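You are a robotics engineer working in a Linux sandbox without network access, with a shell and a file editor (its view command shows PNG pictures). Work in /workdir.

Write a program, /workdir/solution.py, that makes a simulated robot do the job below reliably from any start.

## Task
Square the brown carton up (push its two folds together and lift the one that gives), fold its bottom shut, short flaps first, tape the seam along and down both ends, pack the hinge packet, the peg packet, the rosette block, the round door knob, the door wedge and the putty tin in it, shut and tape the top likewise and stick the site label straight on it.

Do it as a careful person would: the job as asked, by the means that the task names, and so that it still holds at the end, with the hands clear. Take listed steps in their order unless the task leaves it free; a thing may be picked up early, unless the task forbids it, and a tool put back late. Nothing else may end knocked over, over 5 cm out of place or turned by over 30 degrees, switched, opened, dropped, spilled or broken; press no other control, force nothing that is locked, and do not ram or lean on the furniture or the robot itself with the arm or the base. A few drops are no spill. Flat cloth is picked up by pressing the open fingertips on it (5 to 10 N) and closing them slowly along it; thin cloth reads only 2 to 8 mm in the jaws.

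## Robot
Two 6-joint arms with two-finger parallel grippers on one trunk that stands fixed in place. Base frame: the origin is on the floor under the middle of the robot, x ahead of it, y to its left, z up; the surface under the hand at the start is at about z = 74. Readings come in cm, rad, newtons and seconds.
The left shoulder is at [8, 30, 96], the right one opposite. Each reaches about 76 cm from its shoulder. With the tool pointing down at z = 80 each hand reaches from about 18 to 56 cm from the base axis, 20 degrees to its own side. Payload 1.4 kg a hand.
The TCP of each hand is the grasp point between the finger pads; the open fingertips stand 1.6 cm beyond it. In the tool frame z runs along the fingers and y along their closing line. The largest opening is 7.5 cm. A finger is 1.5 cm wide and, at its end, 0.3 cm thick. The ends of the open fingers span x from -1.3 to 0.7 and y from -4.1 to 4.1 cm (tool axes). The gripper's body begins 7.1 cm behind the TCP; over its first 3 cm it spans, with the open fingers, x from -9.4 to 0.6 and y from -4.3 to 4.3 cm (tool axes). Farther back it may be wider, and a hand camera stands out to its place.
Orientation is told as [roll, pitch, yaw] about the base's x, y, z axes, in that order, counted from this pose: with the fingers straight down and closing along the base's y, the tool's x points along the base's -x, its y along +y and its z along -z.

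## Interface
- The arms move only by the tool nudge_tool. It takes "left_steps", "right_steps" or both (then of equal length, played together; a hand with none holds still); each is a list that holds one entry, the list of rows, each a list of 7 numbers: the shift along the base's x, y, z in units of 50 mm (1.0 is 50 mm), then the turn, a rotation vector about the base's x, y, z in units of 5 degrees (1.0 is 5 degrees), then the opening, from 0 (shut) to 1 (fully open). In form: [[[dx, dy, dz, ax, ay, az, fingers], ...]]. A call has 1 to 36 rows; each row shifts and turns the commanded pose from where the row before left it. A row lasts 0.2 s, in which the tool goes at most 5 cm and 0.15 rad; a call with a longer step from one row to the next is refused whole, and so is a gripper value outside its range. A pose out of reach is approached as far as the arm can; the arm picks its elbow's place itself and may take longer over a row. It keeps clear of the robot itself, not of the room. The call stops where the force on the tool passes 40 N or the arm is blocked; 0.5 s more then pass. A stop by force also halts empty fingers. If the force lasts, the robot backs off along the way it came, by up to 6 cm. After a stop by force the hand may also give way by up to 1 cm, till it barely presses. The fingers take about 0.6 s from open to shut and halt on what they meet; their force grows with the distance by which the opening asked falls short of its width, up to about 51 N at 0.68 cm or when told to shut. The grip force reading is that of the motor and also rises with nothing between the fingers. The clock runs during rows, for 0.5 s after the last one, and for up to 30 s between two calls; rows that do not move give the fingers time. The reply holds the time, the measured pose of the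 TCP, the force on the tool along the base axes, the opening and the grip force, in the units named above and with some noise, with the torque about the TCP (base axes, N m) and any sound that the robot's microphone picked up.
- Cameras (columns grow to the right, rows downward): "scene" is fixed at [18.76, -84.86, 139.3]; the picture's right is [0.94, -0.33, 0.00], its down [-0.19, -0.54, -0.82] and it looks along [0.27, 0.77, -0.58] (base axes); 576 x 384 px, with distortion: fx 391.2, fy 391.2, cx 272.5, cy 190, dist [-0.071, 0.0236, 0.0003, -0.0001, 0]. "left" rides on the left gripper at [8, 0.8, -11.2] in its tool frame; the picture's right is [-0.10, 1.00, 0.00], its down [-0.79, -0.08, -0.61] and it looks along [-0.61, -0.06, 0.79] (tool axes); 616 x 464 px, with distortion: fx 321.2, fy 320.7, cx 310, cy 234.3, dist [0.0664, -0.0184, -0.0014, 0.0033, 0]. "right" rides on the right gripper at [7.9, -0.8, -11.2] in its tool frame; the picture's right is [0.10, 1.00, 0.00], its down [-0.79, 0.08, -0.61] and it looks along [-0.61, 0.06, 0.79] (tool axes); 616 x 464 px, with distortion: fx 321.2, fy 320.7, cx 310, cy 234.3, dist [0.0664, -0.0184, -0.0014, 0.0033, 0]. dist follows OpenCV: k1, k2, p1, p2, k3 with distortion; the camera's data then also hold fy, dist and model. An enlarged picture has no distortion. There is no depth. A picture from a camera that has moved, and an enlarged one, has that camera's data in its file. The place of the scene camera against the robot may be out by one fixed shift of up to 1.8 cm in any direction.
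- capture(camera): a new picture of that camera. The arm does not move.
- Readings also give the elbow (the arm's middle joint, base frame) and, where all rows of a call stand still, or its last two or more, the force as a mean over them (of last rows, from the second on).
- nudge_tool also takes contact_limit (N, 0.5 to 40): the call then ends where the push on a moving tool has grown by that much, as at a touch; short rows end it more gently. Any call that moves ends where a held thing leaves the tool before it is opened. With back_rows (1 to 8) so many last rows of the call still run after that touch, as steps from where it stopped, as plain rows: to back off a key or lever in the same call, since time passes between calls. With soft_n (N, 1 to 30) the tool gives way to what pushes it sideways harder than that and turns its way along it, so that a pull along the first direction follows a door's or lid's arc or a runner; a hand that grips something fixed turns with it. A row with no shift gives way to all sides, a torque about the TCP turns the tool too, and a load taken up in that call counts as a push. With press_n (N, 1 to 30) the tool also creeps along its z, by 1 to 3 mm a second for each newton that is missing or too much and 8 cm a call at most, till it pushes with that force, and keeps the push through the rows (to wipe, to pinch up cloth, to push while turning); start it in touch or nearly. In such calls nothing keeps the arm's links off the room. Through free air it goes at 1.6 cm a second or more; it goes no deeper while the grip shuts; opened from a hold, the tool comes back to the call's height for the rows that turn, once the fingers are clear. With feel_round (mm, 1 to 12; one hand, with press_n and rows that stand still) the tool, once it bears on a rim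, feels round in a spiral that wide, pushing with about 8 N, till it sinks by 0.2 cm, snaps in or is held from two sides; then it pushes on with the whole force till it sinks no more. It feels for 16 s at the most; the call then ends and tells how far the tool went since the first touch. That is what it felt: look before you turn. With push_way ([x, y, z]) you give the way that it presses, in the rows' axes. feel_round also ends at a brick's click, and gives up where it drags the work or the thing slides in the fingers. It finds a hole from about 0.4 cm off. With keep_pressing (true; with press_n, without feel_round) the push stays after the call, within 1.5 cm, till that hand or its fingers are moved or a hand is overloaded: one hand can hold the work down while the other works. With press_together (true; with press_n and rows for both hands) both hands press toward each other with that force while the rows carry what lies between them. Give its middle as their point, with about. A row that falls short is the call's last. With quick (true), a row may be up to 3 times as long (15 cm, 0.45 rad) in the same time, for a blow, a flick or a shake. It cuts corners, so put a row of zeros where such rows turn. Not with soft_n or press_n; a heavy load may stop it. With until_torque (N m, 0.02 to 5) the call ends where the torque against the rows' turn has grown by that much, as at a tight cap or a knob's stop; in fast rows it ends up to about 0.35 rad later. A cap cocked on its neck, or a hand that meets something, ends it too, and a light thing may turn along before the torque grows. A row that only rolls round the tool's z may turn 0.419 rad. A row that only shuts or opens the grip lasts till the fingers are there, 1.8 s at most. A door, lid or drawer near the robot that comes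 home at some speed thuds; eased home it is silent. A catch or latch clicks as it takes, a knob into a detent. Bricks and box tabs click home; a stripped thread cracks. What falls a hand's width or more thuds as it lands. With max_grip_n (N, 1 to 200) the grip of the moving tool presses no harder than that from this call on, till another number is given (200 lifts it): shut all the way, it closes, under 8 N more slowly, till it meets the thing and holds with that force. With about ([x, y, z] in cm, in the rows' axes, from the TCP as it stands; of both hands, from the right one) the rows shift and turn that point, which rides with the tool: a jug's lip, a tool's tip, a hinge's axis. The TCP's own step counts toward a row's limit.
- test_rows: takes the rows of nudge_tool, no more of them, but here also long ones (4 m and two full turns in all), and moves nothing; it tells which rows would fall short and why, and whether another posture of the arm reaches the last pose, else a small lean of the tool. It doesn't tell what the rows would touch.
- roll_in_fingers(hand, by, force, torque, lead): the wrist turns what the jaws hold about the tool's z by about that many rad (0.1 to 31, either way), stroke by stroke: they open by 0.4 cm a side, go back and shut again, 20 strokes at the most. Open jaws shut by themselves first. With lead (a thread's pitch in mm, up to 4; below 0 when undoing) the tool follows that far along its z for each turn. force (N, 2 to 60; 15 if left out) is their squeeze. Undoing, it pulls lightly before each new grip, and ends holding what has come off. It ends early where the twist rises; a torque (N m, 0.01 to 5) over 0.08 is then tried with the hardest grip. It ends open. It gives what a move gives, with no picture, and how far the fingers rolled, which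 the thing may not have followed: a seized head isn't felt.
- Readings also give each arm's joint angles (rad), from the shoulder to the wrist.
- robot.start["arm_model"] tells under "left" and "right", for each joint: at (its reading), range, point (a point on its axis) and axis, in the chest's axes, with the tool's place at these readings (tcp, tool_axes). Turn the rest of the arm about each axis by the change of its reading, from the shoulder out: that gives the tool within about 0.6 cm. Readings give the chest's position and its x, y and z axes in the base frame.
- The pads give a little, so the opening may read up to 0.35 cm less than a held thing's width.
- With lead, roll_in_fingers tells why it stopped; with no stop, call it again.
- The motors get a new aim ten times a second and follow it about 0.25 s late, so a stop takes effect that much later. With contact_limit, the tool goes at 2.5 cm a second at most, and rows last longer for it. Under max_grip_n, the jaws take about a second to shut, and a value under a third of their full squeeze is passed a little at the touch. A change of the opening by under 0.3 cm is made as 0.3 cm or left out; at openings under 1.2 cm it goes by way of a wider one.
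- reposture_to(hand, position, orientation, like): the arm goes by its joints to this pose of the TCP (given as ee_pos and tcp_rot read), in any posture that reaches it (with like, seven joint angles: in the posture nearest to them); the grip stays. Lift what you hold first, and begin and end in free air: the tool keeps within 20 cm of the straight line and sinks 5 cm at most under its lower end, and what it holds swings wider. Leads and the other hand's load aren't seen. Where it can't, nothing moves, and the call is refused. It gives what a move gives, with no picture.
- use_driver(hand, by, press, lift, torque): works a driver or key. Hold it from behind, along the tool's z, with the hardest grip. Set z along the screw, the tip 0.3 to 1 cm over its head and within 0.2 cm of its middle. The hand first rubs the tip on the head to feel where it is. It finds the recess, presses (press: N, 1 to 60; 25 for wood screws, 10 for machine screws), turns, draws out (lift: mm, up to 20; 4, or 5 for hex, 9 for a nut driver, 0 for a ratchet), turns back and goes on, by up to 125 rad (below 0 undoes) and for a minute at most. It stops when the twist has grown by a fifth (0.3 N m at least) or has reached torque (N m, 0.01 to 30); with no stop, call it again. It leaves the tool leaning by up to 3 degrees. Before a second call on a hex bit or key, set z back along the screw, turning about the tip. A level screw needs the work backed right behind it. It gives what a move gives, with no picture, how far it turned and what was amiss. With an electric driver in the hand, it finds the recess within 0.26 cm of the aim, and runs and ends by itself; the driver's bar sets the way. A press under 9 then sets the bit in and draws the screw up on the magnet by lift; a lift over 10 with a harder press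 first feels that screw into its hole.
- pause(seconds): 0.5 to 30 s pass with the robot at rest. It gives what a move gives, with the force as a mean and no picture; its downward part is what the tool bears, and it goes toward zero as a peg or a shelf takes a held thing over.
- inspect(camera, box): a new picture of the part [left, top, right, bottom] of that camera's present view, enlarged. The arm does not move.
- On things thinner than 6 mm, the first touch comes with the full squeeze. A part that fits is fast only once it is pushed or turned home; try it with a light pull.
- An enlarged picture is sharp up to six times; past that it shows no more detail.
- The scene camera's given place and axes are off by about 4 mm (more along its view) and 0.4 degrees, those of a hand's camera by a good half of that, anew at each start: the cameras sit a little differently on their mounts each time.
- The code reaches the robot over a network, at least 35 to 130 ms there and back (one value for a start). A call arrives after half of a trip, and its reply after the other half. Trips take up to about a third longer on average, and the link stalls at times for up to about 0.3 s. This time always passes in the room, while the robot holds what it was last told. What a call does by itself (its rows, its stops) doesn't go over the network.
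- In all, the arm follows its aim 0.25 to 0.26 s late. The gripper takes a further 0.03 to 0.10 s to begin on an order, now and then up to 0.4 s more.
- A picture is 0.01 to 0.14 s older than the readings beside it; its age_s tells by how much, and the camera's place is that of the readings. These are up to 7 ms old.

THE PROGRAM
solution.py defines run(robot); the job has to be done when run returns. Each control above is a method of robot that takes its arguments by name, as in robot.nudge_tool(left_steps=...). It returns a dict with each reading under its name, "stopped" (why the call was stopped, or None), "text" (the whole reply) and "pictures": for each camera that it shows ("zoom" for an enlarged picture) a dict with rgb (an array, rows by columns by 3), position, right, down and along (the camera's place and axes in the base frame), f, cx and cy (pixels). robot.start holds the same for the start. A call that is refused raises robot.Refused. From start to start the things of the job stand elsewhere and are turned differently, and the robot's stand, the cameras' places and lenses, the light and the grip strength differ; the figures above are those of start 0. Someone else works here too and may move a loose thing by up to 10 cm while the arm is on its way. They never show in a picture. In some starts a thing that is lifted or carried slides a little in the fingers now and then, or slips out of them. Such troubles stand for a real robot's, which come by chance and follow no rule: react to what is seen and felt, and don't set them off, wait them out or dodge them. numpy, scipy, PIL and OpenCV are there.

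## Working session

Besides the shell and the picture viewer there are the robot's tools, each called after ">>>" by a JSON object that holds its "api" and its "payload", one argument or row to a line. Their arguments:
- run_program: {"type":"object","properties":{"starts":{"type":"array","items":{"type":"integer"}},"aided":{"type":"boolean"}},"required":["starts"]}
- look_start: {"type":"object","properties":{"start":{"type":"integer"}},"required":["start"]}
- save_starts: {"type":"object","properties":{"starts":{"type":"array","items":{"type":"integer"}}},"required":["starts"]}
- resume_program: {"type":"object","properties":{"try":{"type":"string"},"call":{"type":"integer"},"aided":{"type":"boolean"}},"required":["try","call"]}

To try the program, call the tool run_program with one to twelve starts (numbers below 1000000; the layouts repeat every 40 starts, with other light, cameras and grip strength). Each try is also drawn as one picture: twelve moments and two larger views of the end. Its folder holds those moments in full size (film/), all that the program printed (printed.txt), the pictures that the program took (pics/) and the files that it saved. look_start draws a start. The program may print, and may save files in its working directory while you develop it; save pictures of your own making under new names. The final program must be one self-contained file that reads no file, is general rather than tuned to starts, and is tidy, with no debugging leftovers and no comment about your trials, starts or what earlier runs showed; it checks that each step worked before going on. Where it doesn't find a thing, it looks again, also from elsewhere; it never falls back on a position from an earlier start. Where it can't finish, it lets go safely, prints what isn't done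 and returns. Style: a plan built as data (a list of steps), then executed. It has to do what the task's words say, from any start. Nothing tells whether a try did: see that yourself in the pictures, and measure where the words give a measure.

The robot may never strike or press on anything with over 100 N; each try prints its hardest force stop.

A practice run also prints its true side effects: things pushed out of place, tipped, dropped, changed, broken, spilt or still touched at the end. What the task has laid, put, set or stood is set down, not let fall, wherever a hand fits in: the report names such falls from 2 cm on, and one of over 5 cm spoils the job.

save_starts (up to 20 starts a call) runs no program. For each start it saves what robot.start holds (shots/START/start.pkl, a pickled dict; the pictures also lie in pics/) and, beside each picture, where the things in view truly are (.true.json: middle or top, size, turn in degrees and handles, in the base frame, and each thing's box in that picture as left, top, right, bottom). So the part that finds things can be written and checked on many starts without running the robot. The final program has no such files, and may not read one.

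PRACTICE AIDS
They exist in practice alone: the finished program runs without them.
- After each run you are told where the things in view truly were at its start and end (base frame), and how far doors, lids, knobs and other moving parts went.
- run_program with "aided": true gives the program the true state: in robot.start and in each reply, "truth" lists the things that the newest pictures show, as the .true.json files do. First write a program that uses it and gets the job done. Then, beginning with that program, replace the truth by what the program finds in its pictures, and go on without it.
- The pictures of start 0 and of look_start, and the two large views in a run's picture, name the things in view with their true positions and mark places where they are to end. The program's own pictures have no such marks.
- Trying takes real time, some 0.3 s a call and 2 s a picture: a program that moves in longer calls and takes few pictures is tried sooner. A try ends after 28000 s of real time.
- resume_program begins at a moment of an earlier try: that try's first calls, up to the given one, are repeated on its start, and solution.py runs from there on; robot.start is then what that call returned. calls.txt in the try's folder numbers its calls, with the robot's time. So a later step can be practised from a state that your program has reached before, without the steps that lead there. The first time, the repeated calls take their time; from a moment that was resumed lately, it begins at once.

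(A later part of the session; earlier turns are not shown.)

View /workdir/tmp/m.png

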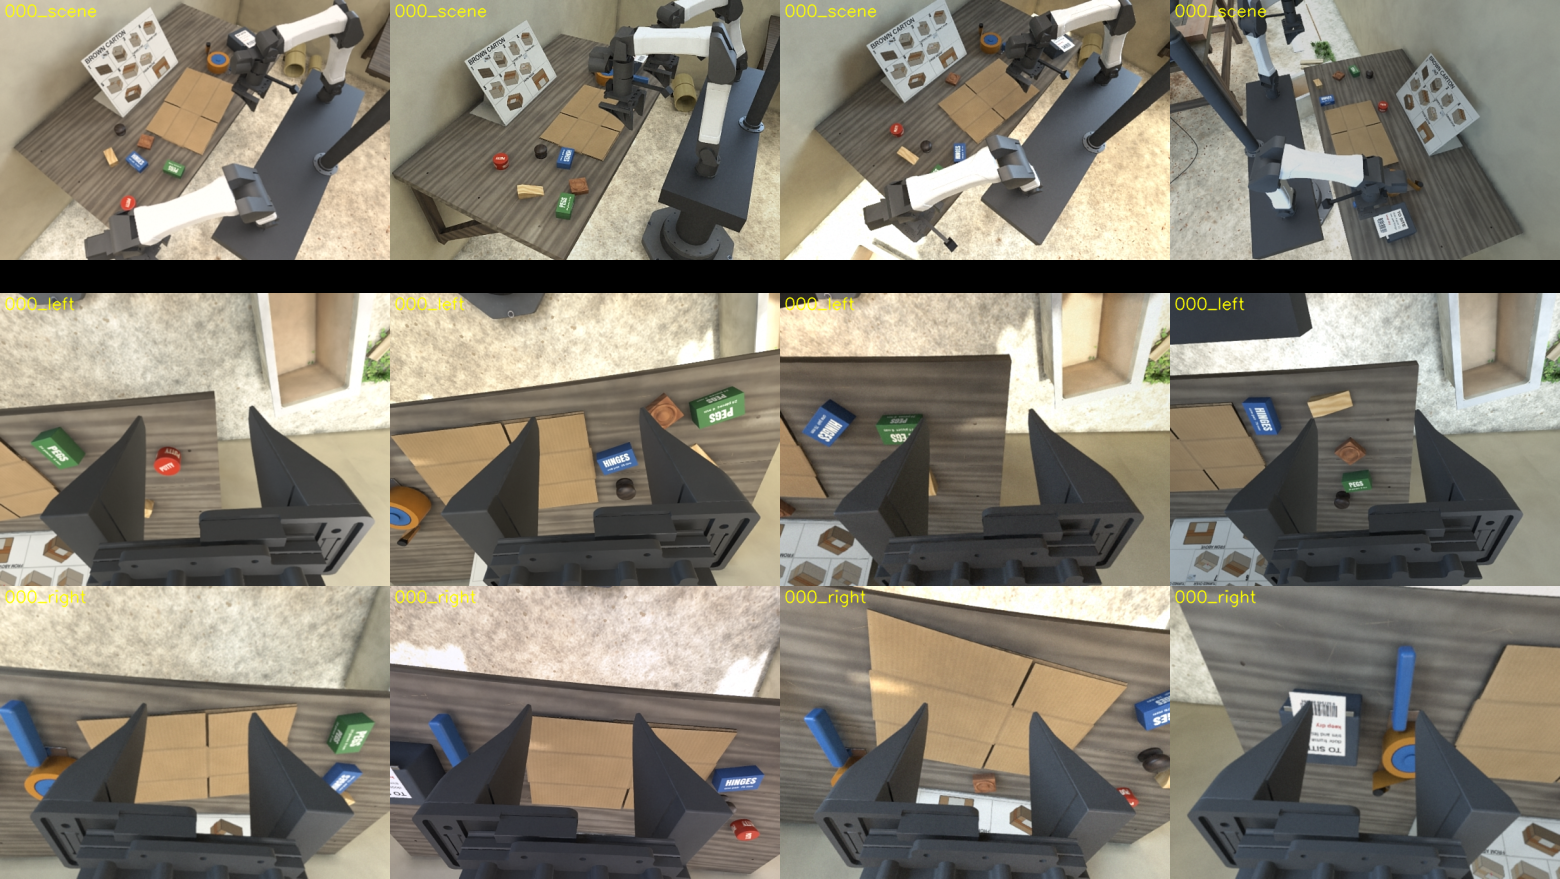

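```bash
cd /workdir && ls dev && wc -l dev/*.py && cat dev/lib.py
```

```text
c.sh
dry.py
dv.py
e1.py
e10.py
e11.py
e12.py
e13.py
e14.py
e2.py
e3.py
e4.py
e5.py
e6.py
e7.py
e8.py
e9.py
geo.py
l.sh
last.sh
lib.py
mk.sh
p.sh
r.py
s1.py
s2.py
s3.py
s3_old.py
sq.py
sq2.py
t1.py
tn.py
v.sh
   52 dev/dry.py
   21 dev/dv.py
   19 dev/e1.py
   19 dev/e10.py
   15 dev/e11.py
   33 dev/e12.py
    8 dev/e13.py
   23 dev/e14.py
   32 dev/e2.py
   25 dev/e3.py
   37 dev/e4.py
   29 dev/e5.py
   31 dev/e6.py
   22 dev/e7.py
    4 dev/e8.py
   19 dev/e9.py
   17 dev/geo.py
  452 dev/lib.py
    7 dev/r.py
   96 dev/s1.py
   39 dev/s2.py
   30 dev/s3.py
   31 dev/s3_old.py
   37 dev/sq.py
   35 dev/sq2.py
   52 dev/t1.py
   23 dev/tn.py
 1208 total
import time
DRY = globals().get("DRY", False)
import builtins
LOG = open('log.txt', 'w')
REC = open('rec.txt', 'w')
def print(*a):
    builtins.print(*a, file=LOG, flush=True)
import numpy as np
import cv2
from scipy.spatial.transform import Rotation as Rot
np.set_printoptions(precision=2, suppress=True, linewidth=160)

TABLE = 74.0
WORST, GAPS = [], []
HANDS = ('left', 'right')
DOWN = np.diag([-1.0, 1.0, -1.0])
X, Y, Z = np.eye(3)


def vec(*a):
    return np.array(a, float)


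def unit(v):
    v = np.asarray(v, float)
    return v / np.linalg.norm(v)


def turn(axis, deg):
    return Rot.from_rotvec(unit(axis) * np.radians(deg)).as_matrix()


def rpy(roll=0.0, pitch=0.0, yaw=0.0):
    return Rot.from_euler('xyz', [roll, pitch, yaw], degrees=True).as_matrix() @ DOWN


def frame(z, y):
    z = unit(z)
    x = unit(np.cross(y, z))
    return np.column_stack([x, np.cross(z, x), z])


def rotvec(R):
    return Rot.from_matrix(R).as_rotvec()


LIMITS = np.array([[-2.58, 3.01], [-1.53, 2.05], [0.04, 3.05], [-1.535, 1.535], [0.04, 3.10], [-2.055, 2.055]])


def joints(hand, p, R):
    """Joint angles for a tool pose and their least distance from a limit (rad; below 0: out of reach)."""
    s = 1.0 if hand == 'left' else -1.0
    w = p - R @ vec(4.4, 0, 16.63) - vec(6, 30 * s, 96)
    az = np.arctan2(w[1], w[0])
    L = turn(Z, -np.degrees(az)) @ R
    side = np.arcsin(np.clip(L[1, 2], -1, 1))
    pitch = np.arctan2(-L[2, 2], L[0, 2])
    if pitch < -2.0:
        pitch += 2 * np.pi
    M = (turn(Y, np.degrees(pitch) - 90) @ turn(X, np.degrees(side))).T @ L @ DOWN
    roll = np.arctan2(M[1, 0], M[0, 0])
    r, h = np.hypot(w[0], w[1]) - 2 - 7.4 * np.cos(pitch), w[2] + 7.4 * np.sin(pitch)
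    d, a, b = np.hypot(r, h), 26.4, np.hypot(24.5, 6.0)
    bend = np.arccos(np.clip((d * d - a * a - b * b) / (2 * a * b), -1, 1))
    q2 = np.arctan2(r, h) - np.arctan2(b * np.sin(bend), a + b * np.cos(bend))
    q3 = bend + np.arctan2(6.0, 24.5)
    q = vec(-s * az, q2, q3, pitch - q2 - q3 + np.pi / 2, np.pi / 2 + s * side, s * roll)
    margin = min(np.min(q - LIMITS[:, 0]), np.min(LIMITS[:, 1] - q), (a + b - d) / 5.0)
    return q, margin


STIFF = vec(80, 80, 80, 11, 10, 10)
SLACK = vec(0.007, 0.020, 0.017, 0.017, 0.013, 0.013)


class Bot:
    def __init__(self, robot):
        self.robot = robot
        self.truth = {}
        self.take(robot.start)
        self.cmd, self.aim, self.way, self.bias, self.push = {}, {}, {}, {}, {}
        self.point = {h: vec(0, 0, 1.2) for h in HANDS}
        self.load = {h: (0.0, np.zeros(3)) for h in HANDS}
        for h in HANDS:
            self.resync(h)
        self.grip = {h: min(1.0, self.r[h + '_opening'] / 7.5) for h in HANDS}
        self.memo = {}
        self.snaps = {}
        if self.r['t'] > 0.2:
            import glob, pickle
            found = [(abs(t - self.r['t']) + sum(np.linalg.norm(v['at'][h] - self.pose(h)[0]) for h in HANDS), -i, t, f)
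                     for i, f in enumerate(sorted(glob.glob('/workdir/runs/*/state.pkl'))[-40:]) for t, v in pickle.load(open(f, 'rb')).items() if isinstance(v, dict) and 'at' in v]
            gap, _, t, f = min(found)
            print('resumed', f, t, round(gap, 2))
            self.__dict__.update(pickle.load(open(f, 'rb'))[t])

    def snap(self):
        import copy, pickle
        self.at = {h: self.pose(h)[0] for h in HANDS}
        self.snaps[self.r['t']] = copy.deepcopy({k: v for k, v in self.__dict__.items() if k not in ('robot', 'r', 'snaps')})
        pickle.dump(self.snaps, open('state.pkl', 'wb'))

    def resync(self, h):
        self.cmd[h] = self.aim[h] = self.pose(h)
        self.way[h], self.bias[h], self.push[h] = np.zeros(6), np.zeros(6), np.zeros(3)

    def take(self, reply):
        if 'left_ee_pos' in reply:
            self.r = reply
            odd = [l for l in reply['text'].split('\n') if l and not l.startswith(('t:', 'left_', 'right_', 'chest', 'stops so far', 'left joints allow', 'right joints allow'))]
            if odd:
                print('   !!', ' | '.join(odd)[:300], '|| stopped:', reply['stopped'])
        if reply.get('truth'):
            self.truth.update({t['name']: t for t in reply['truth']})
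        return reply

    def pose(self, h):
        return np.array(self.r[h + '_ee_pos']), Rot.from_euler('xyz', self.r[h + '_tcp_rot']).as_matrix() @ DOWN

    def force(self, h):
        return np.array(self.r[h + '_contact_force'])

    def felt(self, h):
        """The push of the hand on its work, from how far the joints trail their command."""
        q = joints(h, *self.pose(h))[0]
        p, R, P, A = chain(h, q)
        lever = lambda point: np.cross(A, (p + R @ point - P) / 100)
        torque = STIFF * (joints(h, *self.cmd[h])[0] - q - SLACK * self.way[h]) - lever(self.load[h][1])[:, 2] * self.load[h][0]
        weight = 1 / (STIFF * SLACK + 0.2)
        return np.linalg.lstsq(lever(self.point[h]) * weight[:, None], torque * weight, rcond=None)[0]

    def wait(self, seconds):
        self.take(self.robot.pause(seconds=seconds))
        self.snap()

    def send(self, goals, **opt):
        """Plays rows of (position, rotation, opening) for each hand; False if they were cut short."""
        rows = {h: [] for h in goals}
        last = {h: self.cmd[h] for h in goals}
        for k in range(len(next(iter(goals.values())))):
            d = {h: (g[k][0] - last[h][0], rotvec(g[k][1] @ last[h][1].T)) for h, g in goals.items()}
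            n = max(int(max(np.linalg.norm(a) / 4.9, np.linalg.norm(b) / 0.147)) + 1 for a, b in d.values())
            for h, g in goals.items():
                rows[h] += [[float(v) for v in (*(d[h][0] / n / 5), *(np.degrees(d[h][1]) / n / 5), g[k][2])]] * n
                last[h] = g[k][:2]
        total = len(next(iter(rows.values())))
        size = int(np.ceil(total / np.ceil(total / 36)))
        for i in range(0, total, size):
            r = self.take(self.robot.nudge_tool(**{h + '_steps': [rr[i:i + size]] for h, rr in rows.items()}, **opt))
            for h in goals:
                self.grip[h] = rows[h][i:i + size][-1][6]
            if r['stopped'] or 'out of reach' in r['text']:
                for h in goals:
                    self.resync(h)
                return False
        self.cmd.update(last)
        self.snap()
        for h in goals:
            builtins.print(h, *joints(h, *self.cmd[h])[0].round(4), *self.r[h + '_joint angles'], *self.force(h), *self.r[h + '_moment'], *self.way[h].round(2), file=REC, flush=True)
        return True

    def command(self, h, q, push=None):
        p, R, P, A = chain(h, q)
        lever = lambda point: np.cross(A, (p + R @ point - P) / 100)
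        load = (lever(self.point[h]) @ (self.push[h] if push is None else push) + lever(self.load[h][1])[:, 2] * self.load[h][0]) / STIFF
        q = q + SLACK * self.way[h] + self.bias[h] + load
        return chain(h, np.clip(q, LIMITS[:, 0] + 0.005, LIMITS[:, 1] - 0.005))[:2]

    def move(self, left=None, right=None, step=3.0, turn_step=0.11, rest=0, settle=0, **opt):
        """Straight legs through waypoints (position, rotation, opening, push); None keeps a value."""
        ways = {h: w for h, w in (('left', left), ('right', right)) if w is not None}
        goals = {h: [] for h in ways}
        aims = {h: [] for h in ways}
        now = {h: (*self.aim[h], self.grip[h], self.push[h]) for h in ways}
        q = {h: joints(h, *self.aim[h])[0] for h in ways}
        for k in range(max(len(w) for w in ways.values())):
            to = {h: [old if k >= len(w) or i >= len(w[k]) or w[k][i] is None else w[k][i] for i, old in enumerate(now[h])]
                  for h, w in ways.items()}
            d = {h: (to[h][0] - now[h][0], rotvec(to[h][1] @ now[h][1].T)) for h in ways}
            n = max(int(max(np.linalg.norm(a) / step, np.linalg.norm(b) / turn_step) - 1e-6) + 1 for a, b in d.values())
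            n = max(n, *(int(np.linalg.norm(to[h][3] - now[h][3]) / 2.5) + 1 for h in ways))
            for h in ways:
                for i in range(1, n + 1):
                    p, R = now[h][0] + d[h][0] * i / n, Rot.from_rotvec(d[h][1] * i / n).as_matrix() @ now[h][1]
                    q2, margin = joints(h, p, R)
                    if DRY:
                        P = chain(h, q2)[2][3:5]
                        gap = np.linalg.norm(np.maximum(P[:, [0, 2]] - [14, 89], 0), axis=1).min()
                        WORST.append((round(float(margin), 2), round(float(gap), 1), h, p.round(1), q2.round(2)))
                    elif margin < 0:
                        raise RuntimeError(f'margin {h} {margin:.2f} {p} {q2}')
                    self.way[h] = np.clip(self.way[h] + (q2 - q[h]) / 0.002, -1, 1)
                    q[h] = q2
                    aims[h].append((p, R, to[h][2]))
                    goals[h].append((*self.command(h, q2, now[h][3] + (to[h][3] - now[h][3]) * i / n), to[h][2]))
            now = to
        if DRY:
            for i in range(len(aims[next(iter(ways))])):
                GAPS.append((GAP({h: aims[h][i] if h in ways else (*self.aim[h], self.grip[h]) for h in HANDS}),
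                             GAP({h: goals[h][i] if h in ways else (*self.cmd[h], self.grip[h]) for h in HANDS}), self.r['t']))
        for h in ways:
            goals[h] += [goals[h][-1]] * rest
            self.aim[h], self.push[h] = (np.asarray(now[h][0], float), now[h][1]), now[h][3]
        ok = self.send(goals, **opt)
        assert ok or opt.get('contact_limit'), self.r['stopped']
        for _ in range(settle if ok else 0):
            if not self.settle(list(ways)):
                break
        return ok

    def settle(self, hands, tol=0.12):
        goals = {}
        for h in hands:
            p, R = self.pose(h)
            if np.linalg.norm(p - self.aim[h][0]) < tol and np.linalg.norm(rotvec(R @ self.aim[h][1].T)) < 0.02:
                continue
            q = joints(h, *self.aim[h])[0]
            want = q - joints(h, p, R)[0]
            act = np.abs(want) > 0.0015
            self.bias[h] = self.bias[h] + act * want * np.where(want * self.way[h] > 0, 0.9, 0.4)
            self.way[h] = np.where(act, np.sign(want), self.way[h])
            goals[h] = [(*self.command(h, q), self.grip[h])] * 2
        return bool(goals) and self.send(goals)

    def go(self, h, *way, **opt):
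        return self.move(**{h: list(way)}, **opt)

    def look(self, cam):
        return self.take(self.robot.capture(camera=cam))['pictures'][cam]

    def zoom(self, cam, box):
        return self.take(self.robot.inspect(camera=cam, box=[int(v) for v in box]))['pictures']['zoom']

    def show(self, tag='', hands=HANDS):
        for h in hands:
            p, R = self.pose(h)
            print(f"[{tag}] t={self.r['t']:.1f} {h[0]} p={p} dp={p - self.aim[h][0]} dR={np.degrees(rotvec(R @ self.aim[h][1].T)).round(1)} F={self.force(h).round(0)} P={self.felt(h).round(1)} "
                  f"op={self.r[h + '_opening']} gf={self.r[h + '_gripper_force']} {self.r['stopped'] or ''}")


def cam_pose(target, direction, dist, up_yaw=0.0):
    """Tool pose at which the hand camera looks at target along direction from dist."""
    a = unit(direction)
    right = unit(np.cross(Z, a)) if abs(a[2]) < 0.98 else turn(Z, up_yaw) @ Y
    C = np.column_stack([right, np.cross(a, right), a])
    T = np.column_stack([vec(0, 1, 0), vec(-0.79, 0, -0.613), vec(-0.613, 0, 0.79)])
    R = Rot.from_matrix(C @ T.T).as_matrix()
    return np.asarray(target, float) - a * dist - R @ vec(8, 0, -11.2), R


def project(pic, pts):
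    d = np.asarray(pts, float) - np.asarray(pic['position'])
    depth = d @ np.asarray(pic['along'])
    depth = np.where(depth > 0.5, depth, np.nan)
    x, y = d @ np.asarray(pic['right']) / depth, d @ np.asarray(pic['down']) / depth
    if pic.get('dist') is not None:
        k1, k2, p1, p2, k3 = pic['dist']
        r = x * x + y * y
        r = np.where(r < 2.0, r, np.nan)
        g = 1 + r * (k1 + r * (k2 + r * k3))
        x, y = x * g + 2 * p1 * x * y + p2 * (r + 2 * x * x), y * g + p1 * (r + 2 * y * y) + 2 * p2 * x * y
    return np.stack([pic['f'] * x + pic['cx'], pic.get('fy', pic['f']) * y + pic['cy']], -1)


def rays(pic, px):
    px = np.asarray(px, float)
    K = np.array([[pic['f'], 0, pic['cx']], [0, pic.get('fy', pic['f']), pic['cy']], [0, 0, 1.0]])
    n = cv2.undistortPoints(px.reshape(-1, 1, 2), K, np.asarray(pic.get('dist', np.zeros(5)), float)).reshape(px.shape)
    return n[..., :1] * np.asarray(pic['right']) + n[..., 1:] * np.asarray(pic['down']) + np.asarray(pic['along'])


def on_level(pic, px, z):
    d, o = rays(pic, px), np.asarray(pic['position'])
    return o + d * (z - o[2]) / d[..., 2:]


def unwarp(pic, origin, du, dv, nu, nv, img=None):
    u, v = np.meshgrid(np.arange(nu), np.arange(nv))
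    px = np.nan_to_num(project(pic, origin + u[..., None] * du + v[..., None] * dv), nan=-9).astype(np.float32)
    return cv2.remap(pic['rgb'] if img is None else img, px[..., 0], px[..., 1], cv2.INTER_LINEAR)


def carton_state(b, tag='', cams=('scene',)):
    b.truth = {}
    for c in cams:
        b.look(c)
    T = b.truth
    c = T.get('brown carton')
    s = f"<{tag}> " + (f"c={c['centre']} yaw={c['yaw']} tilt={c['tilt']} sz={c['size']} " if c else '')
    c = T.get('brown carton inside')
    s += f"in={c['top']},{c['yaw']} " if c else ''
    s += ' '.join(''.join(w[0] for w in n.split()[2:]) + f"={t['now']:.1f}" for n, t in sorted(T.items()) if 'now' in t)
    print(s)


def chain(hand, q):
    """Tool pose, and each joint's point and axis, at the joint angles q."""
    s = 1.0 if hand == 'left' else -1.0
    axes = [-s * Z, Y, Y, Y, s * X, s * Z]
    links = [vec(6, 30 * s, 96), vec(2, 0, 0), vec(0, 0, 26.4), vec(24.5, 0, 6.0), vec(0, 0, -7.4), vec(0, 0, 0)]
    p, R, P, A = np.zeros(3), np.eye(3), [], []
    for link, axis, angle in zip(links, axes, q - vec(0, 0, 1, 1, 1, 0) * np.pi / 2):
        p = p + R @ link
        P.append(p)
        A.append(R @ axis)
        R = R @ Rot.from_rotvec(axis * angle).as_matrix()
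    R = R @ DOWN
    return p + R @ vec(4.4, 0, 16.63), R, np.array(P), np.array(A)


def tip(p, R):
    return np.asarray(p, float) - R[:, 2] * 1.6


def tipof(b, h, side=0.0):
    p, R = b.pose(h)
    return p + 1.6 * R[:, 2] + side * R[:, 1]


def flat_frame(b):
    b.look('scene')
    c = b.truth['brown carton']
    a = np.radians(c['yaw'])
    return vec(*c['centre'][:2], TABLE), vec(np.cos(a), np.sin(a), 0), vec(-np.sin(a), np.cos(a), 0), c['yaw'] + 90


def theta(b):
    b.look('scene')
    T = b.truth
    return 180 - T['brown carton back wall']['now']


ROLLER = vec(14.15, -5.05, 0)


def gun_frame(T, phi):
    s, c = np.sin(np.radians(phi)), np.cos(np.radians(phi))
    u, v = -Z * c + T * s, -Z * s - T * c
    return np.column_stack([u, v, np.cross(u, v)])


def watch(target, direction, dist):
    """Tool pose whose camera sees target in the free half of the picture."""
    a = unit(direction)
    eye = np.asarray(target, float) - a * dist
    a = turn(np.cross(a, Z), 16) @ a
    return cam_pose(eye, a, 0.0)


def spot(b, cam, point, half=60):
    pic = b.look(cam)
    u, v = np.nan_to_num(project(pic, point), nan=100.0)
    H, W = pic['rgb'].shape[:2]
    u, v = np.clip(u, half * 4 / 3, W - half * 4 / 3), np.clip(v, half, H - half)
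    return b.zoom(cam, [u - half * 4 / 3, v - half, u + half * 4 / 3, v + half])


LEN, WID, HGT, FLAP = 24.0, 17.0, 10.0, 8.4


def true_carton(b, cams=('scene',), say=''):
    """Middle and axes (top, left, back) of the squared carton, from the truth."""
    if DRY:
        return vec(44, -3, 87.6), turn(Y, 90)
    old = b.truth
    b.truth = {}
    for c in cams:
        b.look(c)
    T = b.truth
    b.truth = {**old, **T}
    sk = [t['now'] if 'back' not in n else 180 - t['now'] for n, t in T.items() if n.endswith('wall')]
    b.seen = T
    b.memo['theta'] = np.mean(sk) if sk else b.memo.get('theta', 90.0)
    s = np.radians(90 - b.memo['theta'])
    side = vec(0, -np.sin(s), np.cos(s))
    wall = dict(front=(-side * WID / 2, Z), back=(side * WID / 2, -Z), left=(Y * LEN / 2, -Y), right=(-Y * LEN / 2, Y))
    A, B = [], []
    for n, t in T.items():
        w = n.split()[2:]
        if not n.startswith('brown carton') or w == ['inside']:
            continue
        p, inward = wall[w[0] if w else 'front']
        if len(w) == 3:
            e, a = (X if w[1] == 'top' else -X), np.radians(t['now'])
            p = p + e * (5.2 if w[0] in ('front', 'back') else 4.85) + 4.2 * (e * np.cos(a) + inward * np.sin(a))
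        A.append(p)
        B.append(t['centre'])
    A, B = np.array(A), np.array(B)
    R, res = Rot.align_vectors(B - B.mean(0), A - A.mean(0))
    C = R.as_matrix()
    m = B.mean(0) - C @ A.mean(0)
    if say:
        print(f'<{say}> m={m} top={C[:, 0]} left={C[:, 1]} n={len(A)} res={res:.2f} ' + ' '.join(''.join(w[0] for w in n.split()[2:]) + f"={t['now']:.0f}" for n, t in sorted(T.items()) if 'now' in t))
    return m, C


def finger_edges():
    """Points on the long edges of the shut fingers, in tool axes."""
    h = np.linspace(-1.6, 4.6, 63)
    back = np.interp(h, [-1.6, 0, 2.5, 3.8, 4.6], [-0.6, -2, -4.5, -6.5, -9.4])
    side = 0.3 + 0.305 * (h + 1.6)
    return np.vstack([np.column_stack([x, s * side, -h]) for x in (back, 0.7 - 0.07 * (h + 1.6)) for s in (1, -1)])


def against(edge, way, R, depth):
    """TCP position at which the shut fingers, depth below a level edge, touch it from the side opposite to way."""
    pts = finger_edges() @ R.T
    level = pts[:, 2].min() + depth
    reach = (pts[pts[:, 2] <= level] @ way).max()
    along = np.cross(Z, way)
    return edge - Z * level - way * reach - along * (1.2 * R[:, 2] @ along)


def true_box(b, cams=('scene',), say=''):
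    """Middle, long direction (to the left wall), short direction (to the back wall) of the carton."""
    if DRY:
        return b.memo.get('box', (vec(42, 3, 87.6), turn(Z, 5) @ Y, turn(Z, -14) @ X))
    m, C = true_carton(b, cams)
    sk = np.radians(90 - b.memo['theta'])
    a, s = C[:, 1], C @ vec(0, -np.sin(sk), np.cos(sk))
    if say:
        print(f'<{say}> m={m} a={np.degrees(np.arctan2(a[1], a[0])):.0f}/{a[2]:.2f} s={np.degrees(np.arctan2(s[1], s[0])):.0f}/{s[2]:.2f} th={b.memo["theta"]:.0f} ' + ' '.join(''.join(w[0] for w in n.split()[2:]) + f"={t['now']:.0f}" for n, t in sorted(b.seen.items()) if 'flap' in n))
    return m, a, s


def play(robot, plan, first=0):
    b = Bot(robot)
    if b.r['t'] > 0.2:
        first = b.memo.get("step", first - 1) + 1
    else:
        first = 0
    for k, (step, *args) in list(enumerate(plan))[first:]:
        b.memo['step'] = k
        step(b, *args)
        print(f'== {k} {step.__name__} done at t={b.r["t"]:.1f}')
        if DRY and WORST:
            w, g = min(WORST, key=lambda w: w[0]), min(w[1] for w in WORST)
            if w[0] < 0.1 or g < 7.5:
                builtins.print(f'{step.__name__}: margin {w[0]} {w[2]} {w[3]} {w[4]} body gap {g}')
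            WORST.clear()
            a, c = min(GAPS, key=lambda g: g[0][0]), min(GAPS, key=lambda g: g[1][0])
            if a[0][0] < 2.5 or c[1][0] < 1:
                builtins.print(f'{step.__name__}: hands {a[0]} | commanded {c[1]}')
            GAPS.clear()


def swing(h, start, end, lift=0.0):
    """Waypoints from one pose to another, evenly through the joints."""
    q0, q1 = joints(h, *start)[0], joints(h, *end)[0]
    n = int(np.abs(q1 - q0).max() / 0.12) + 1
    way = [chain(h, q0 + (q1 - q0) * i / n)[:2] for i in range(1, n + 1)]
    return [(p + Z * lift * np.sin(np.pi * (i + 1) / n), R) for i, (p, R) in enumerate(way)]
```

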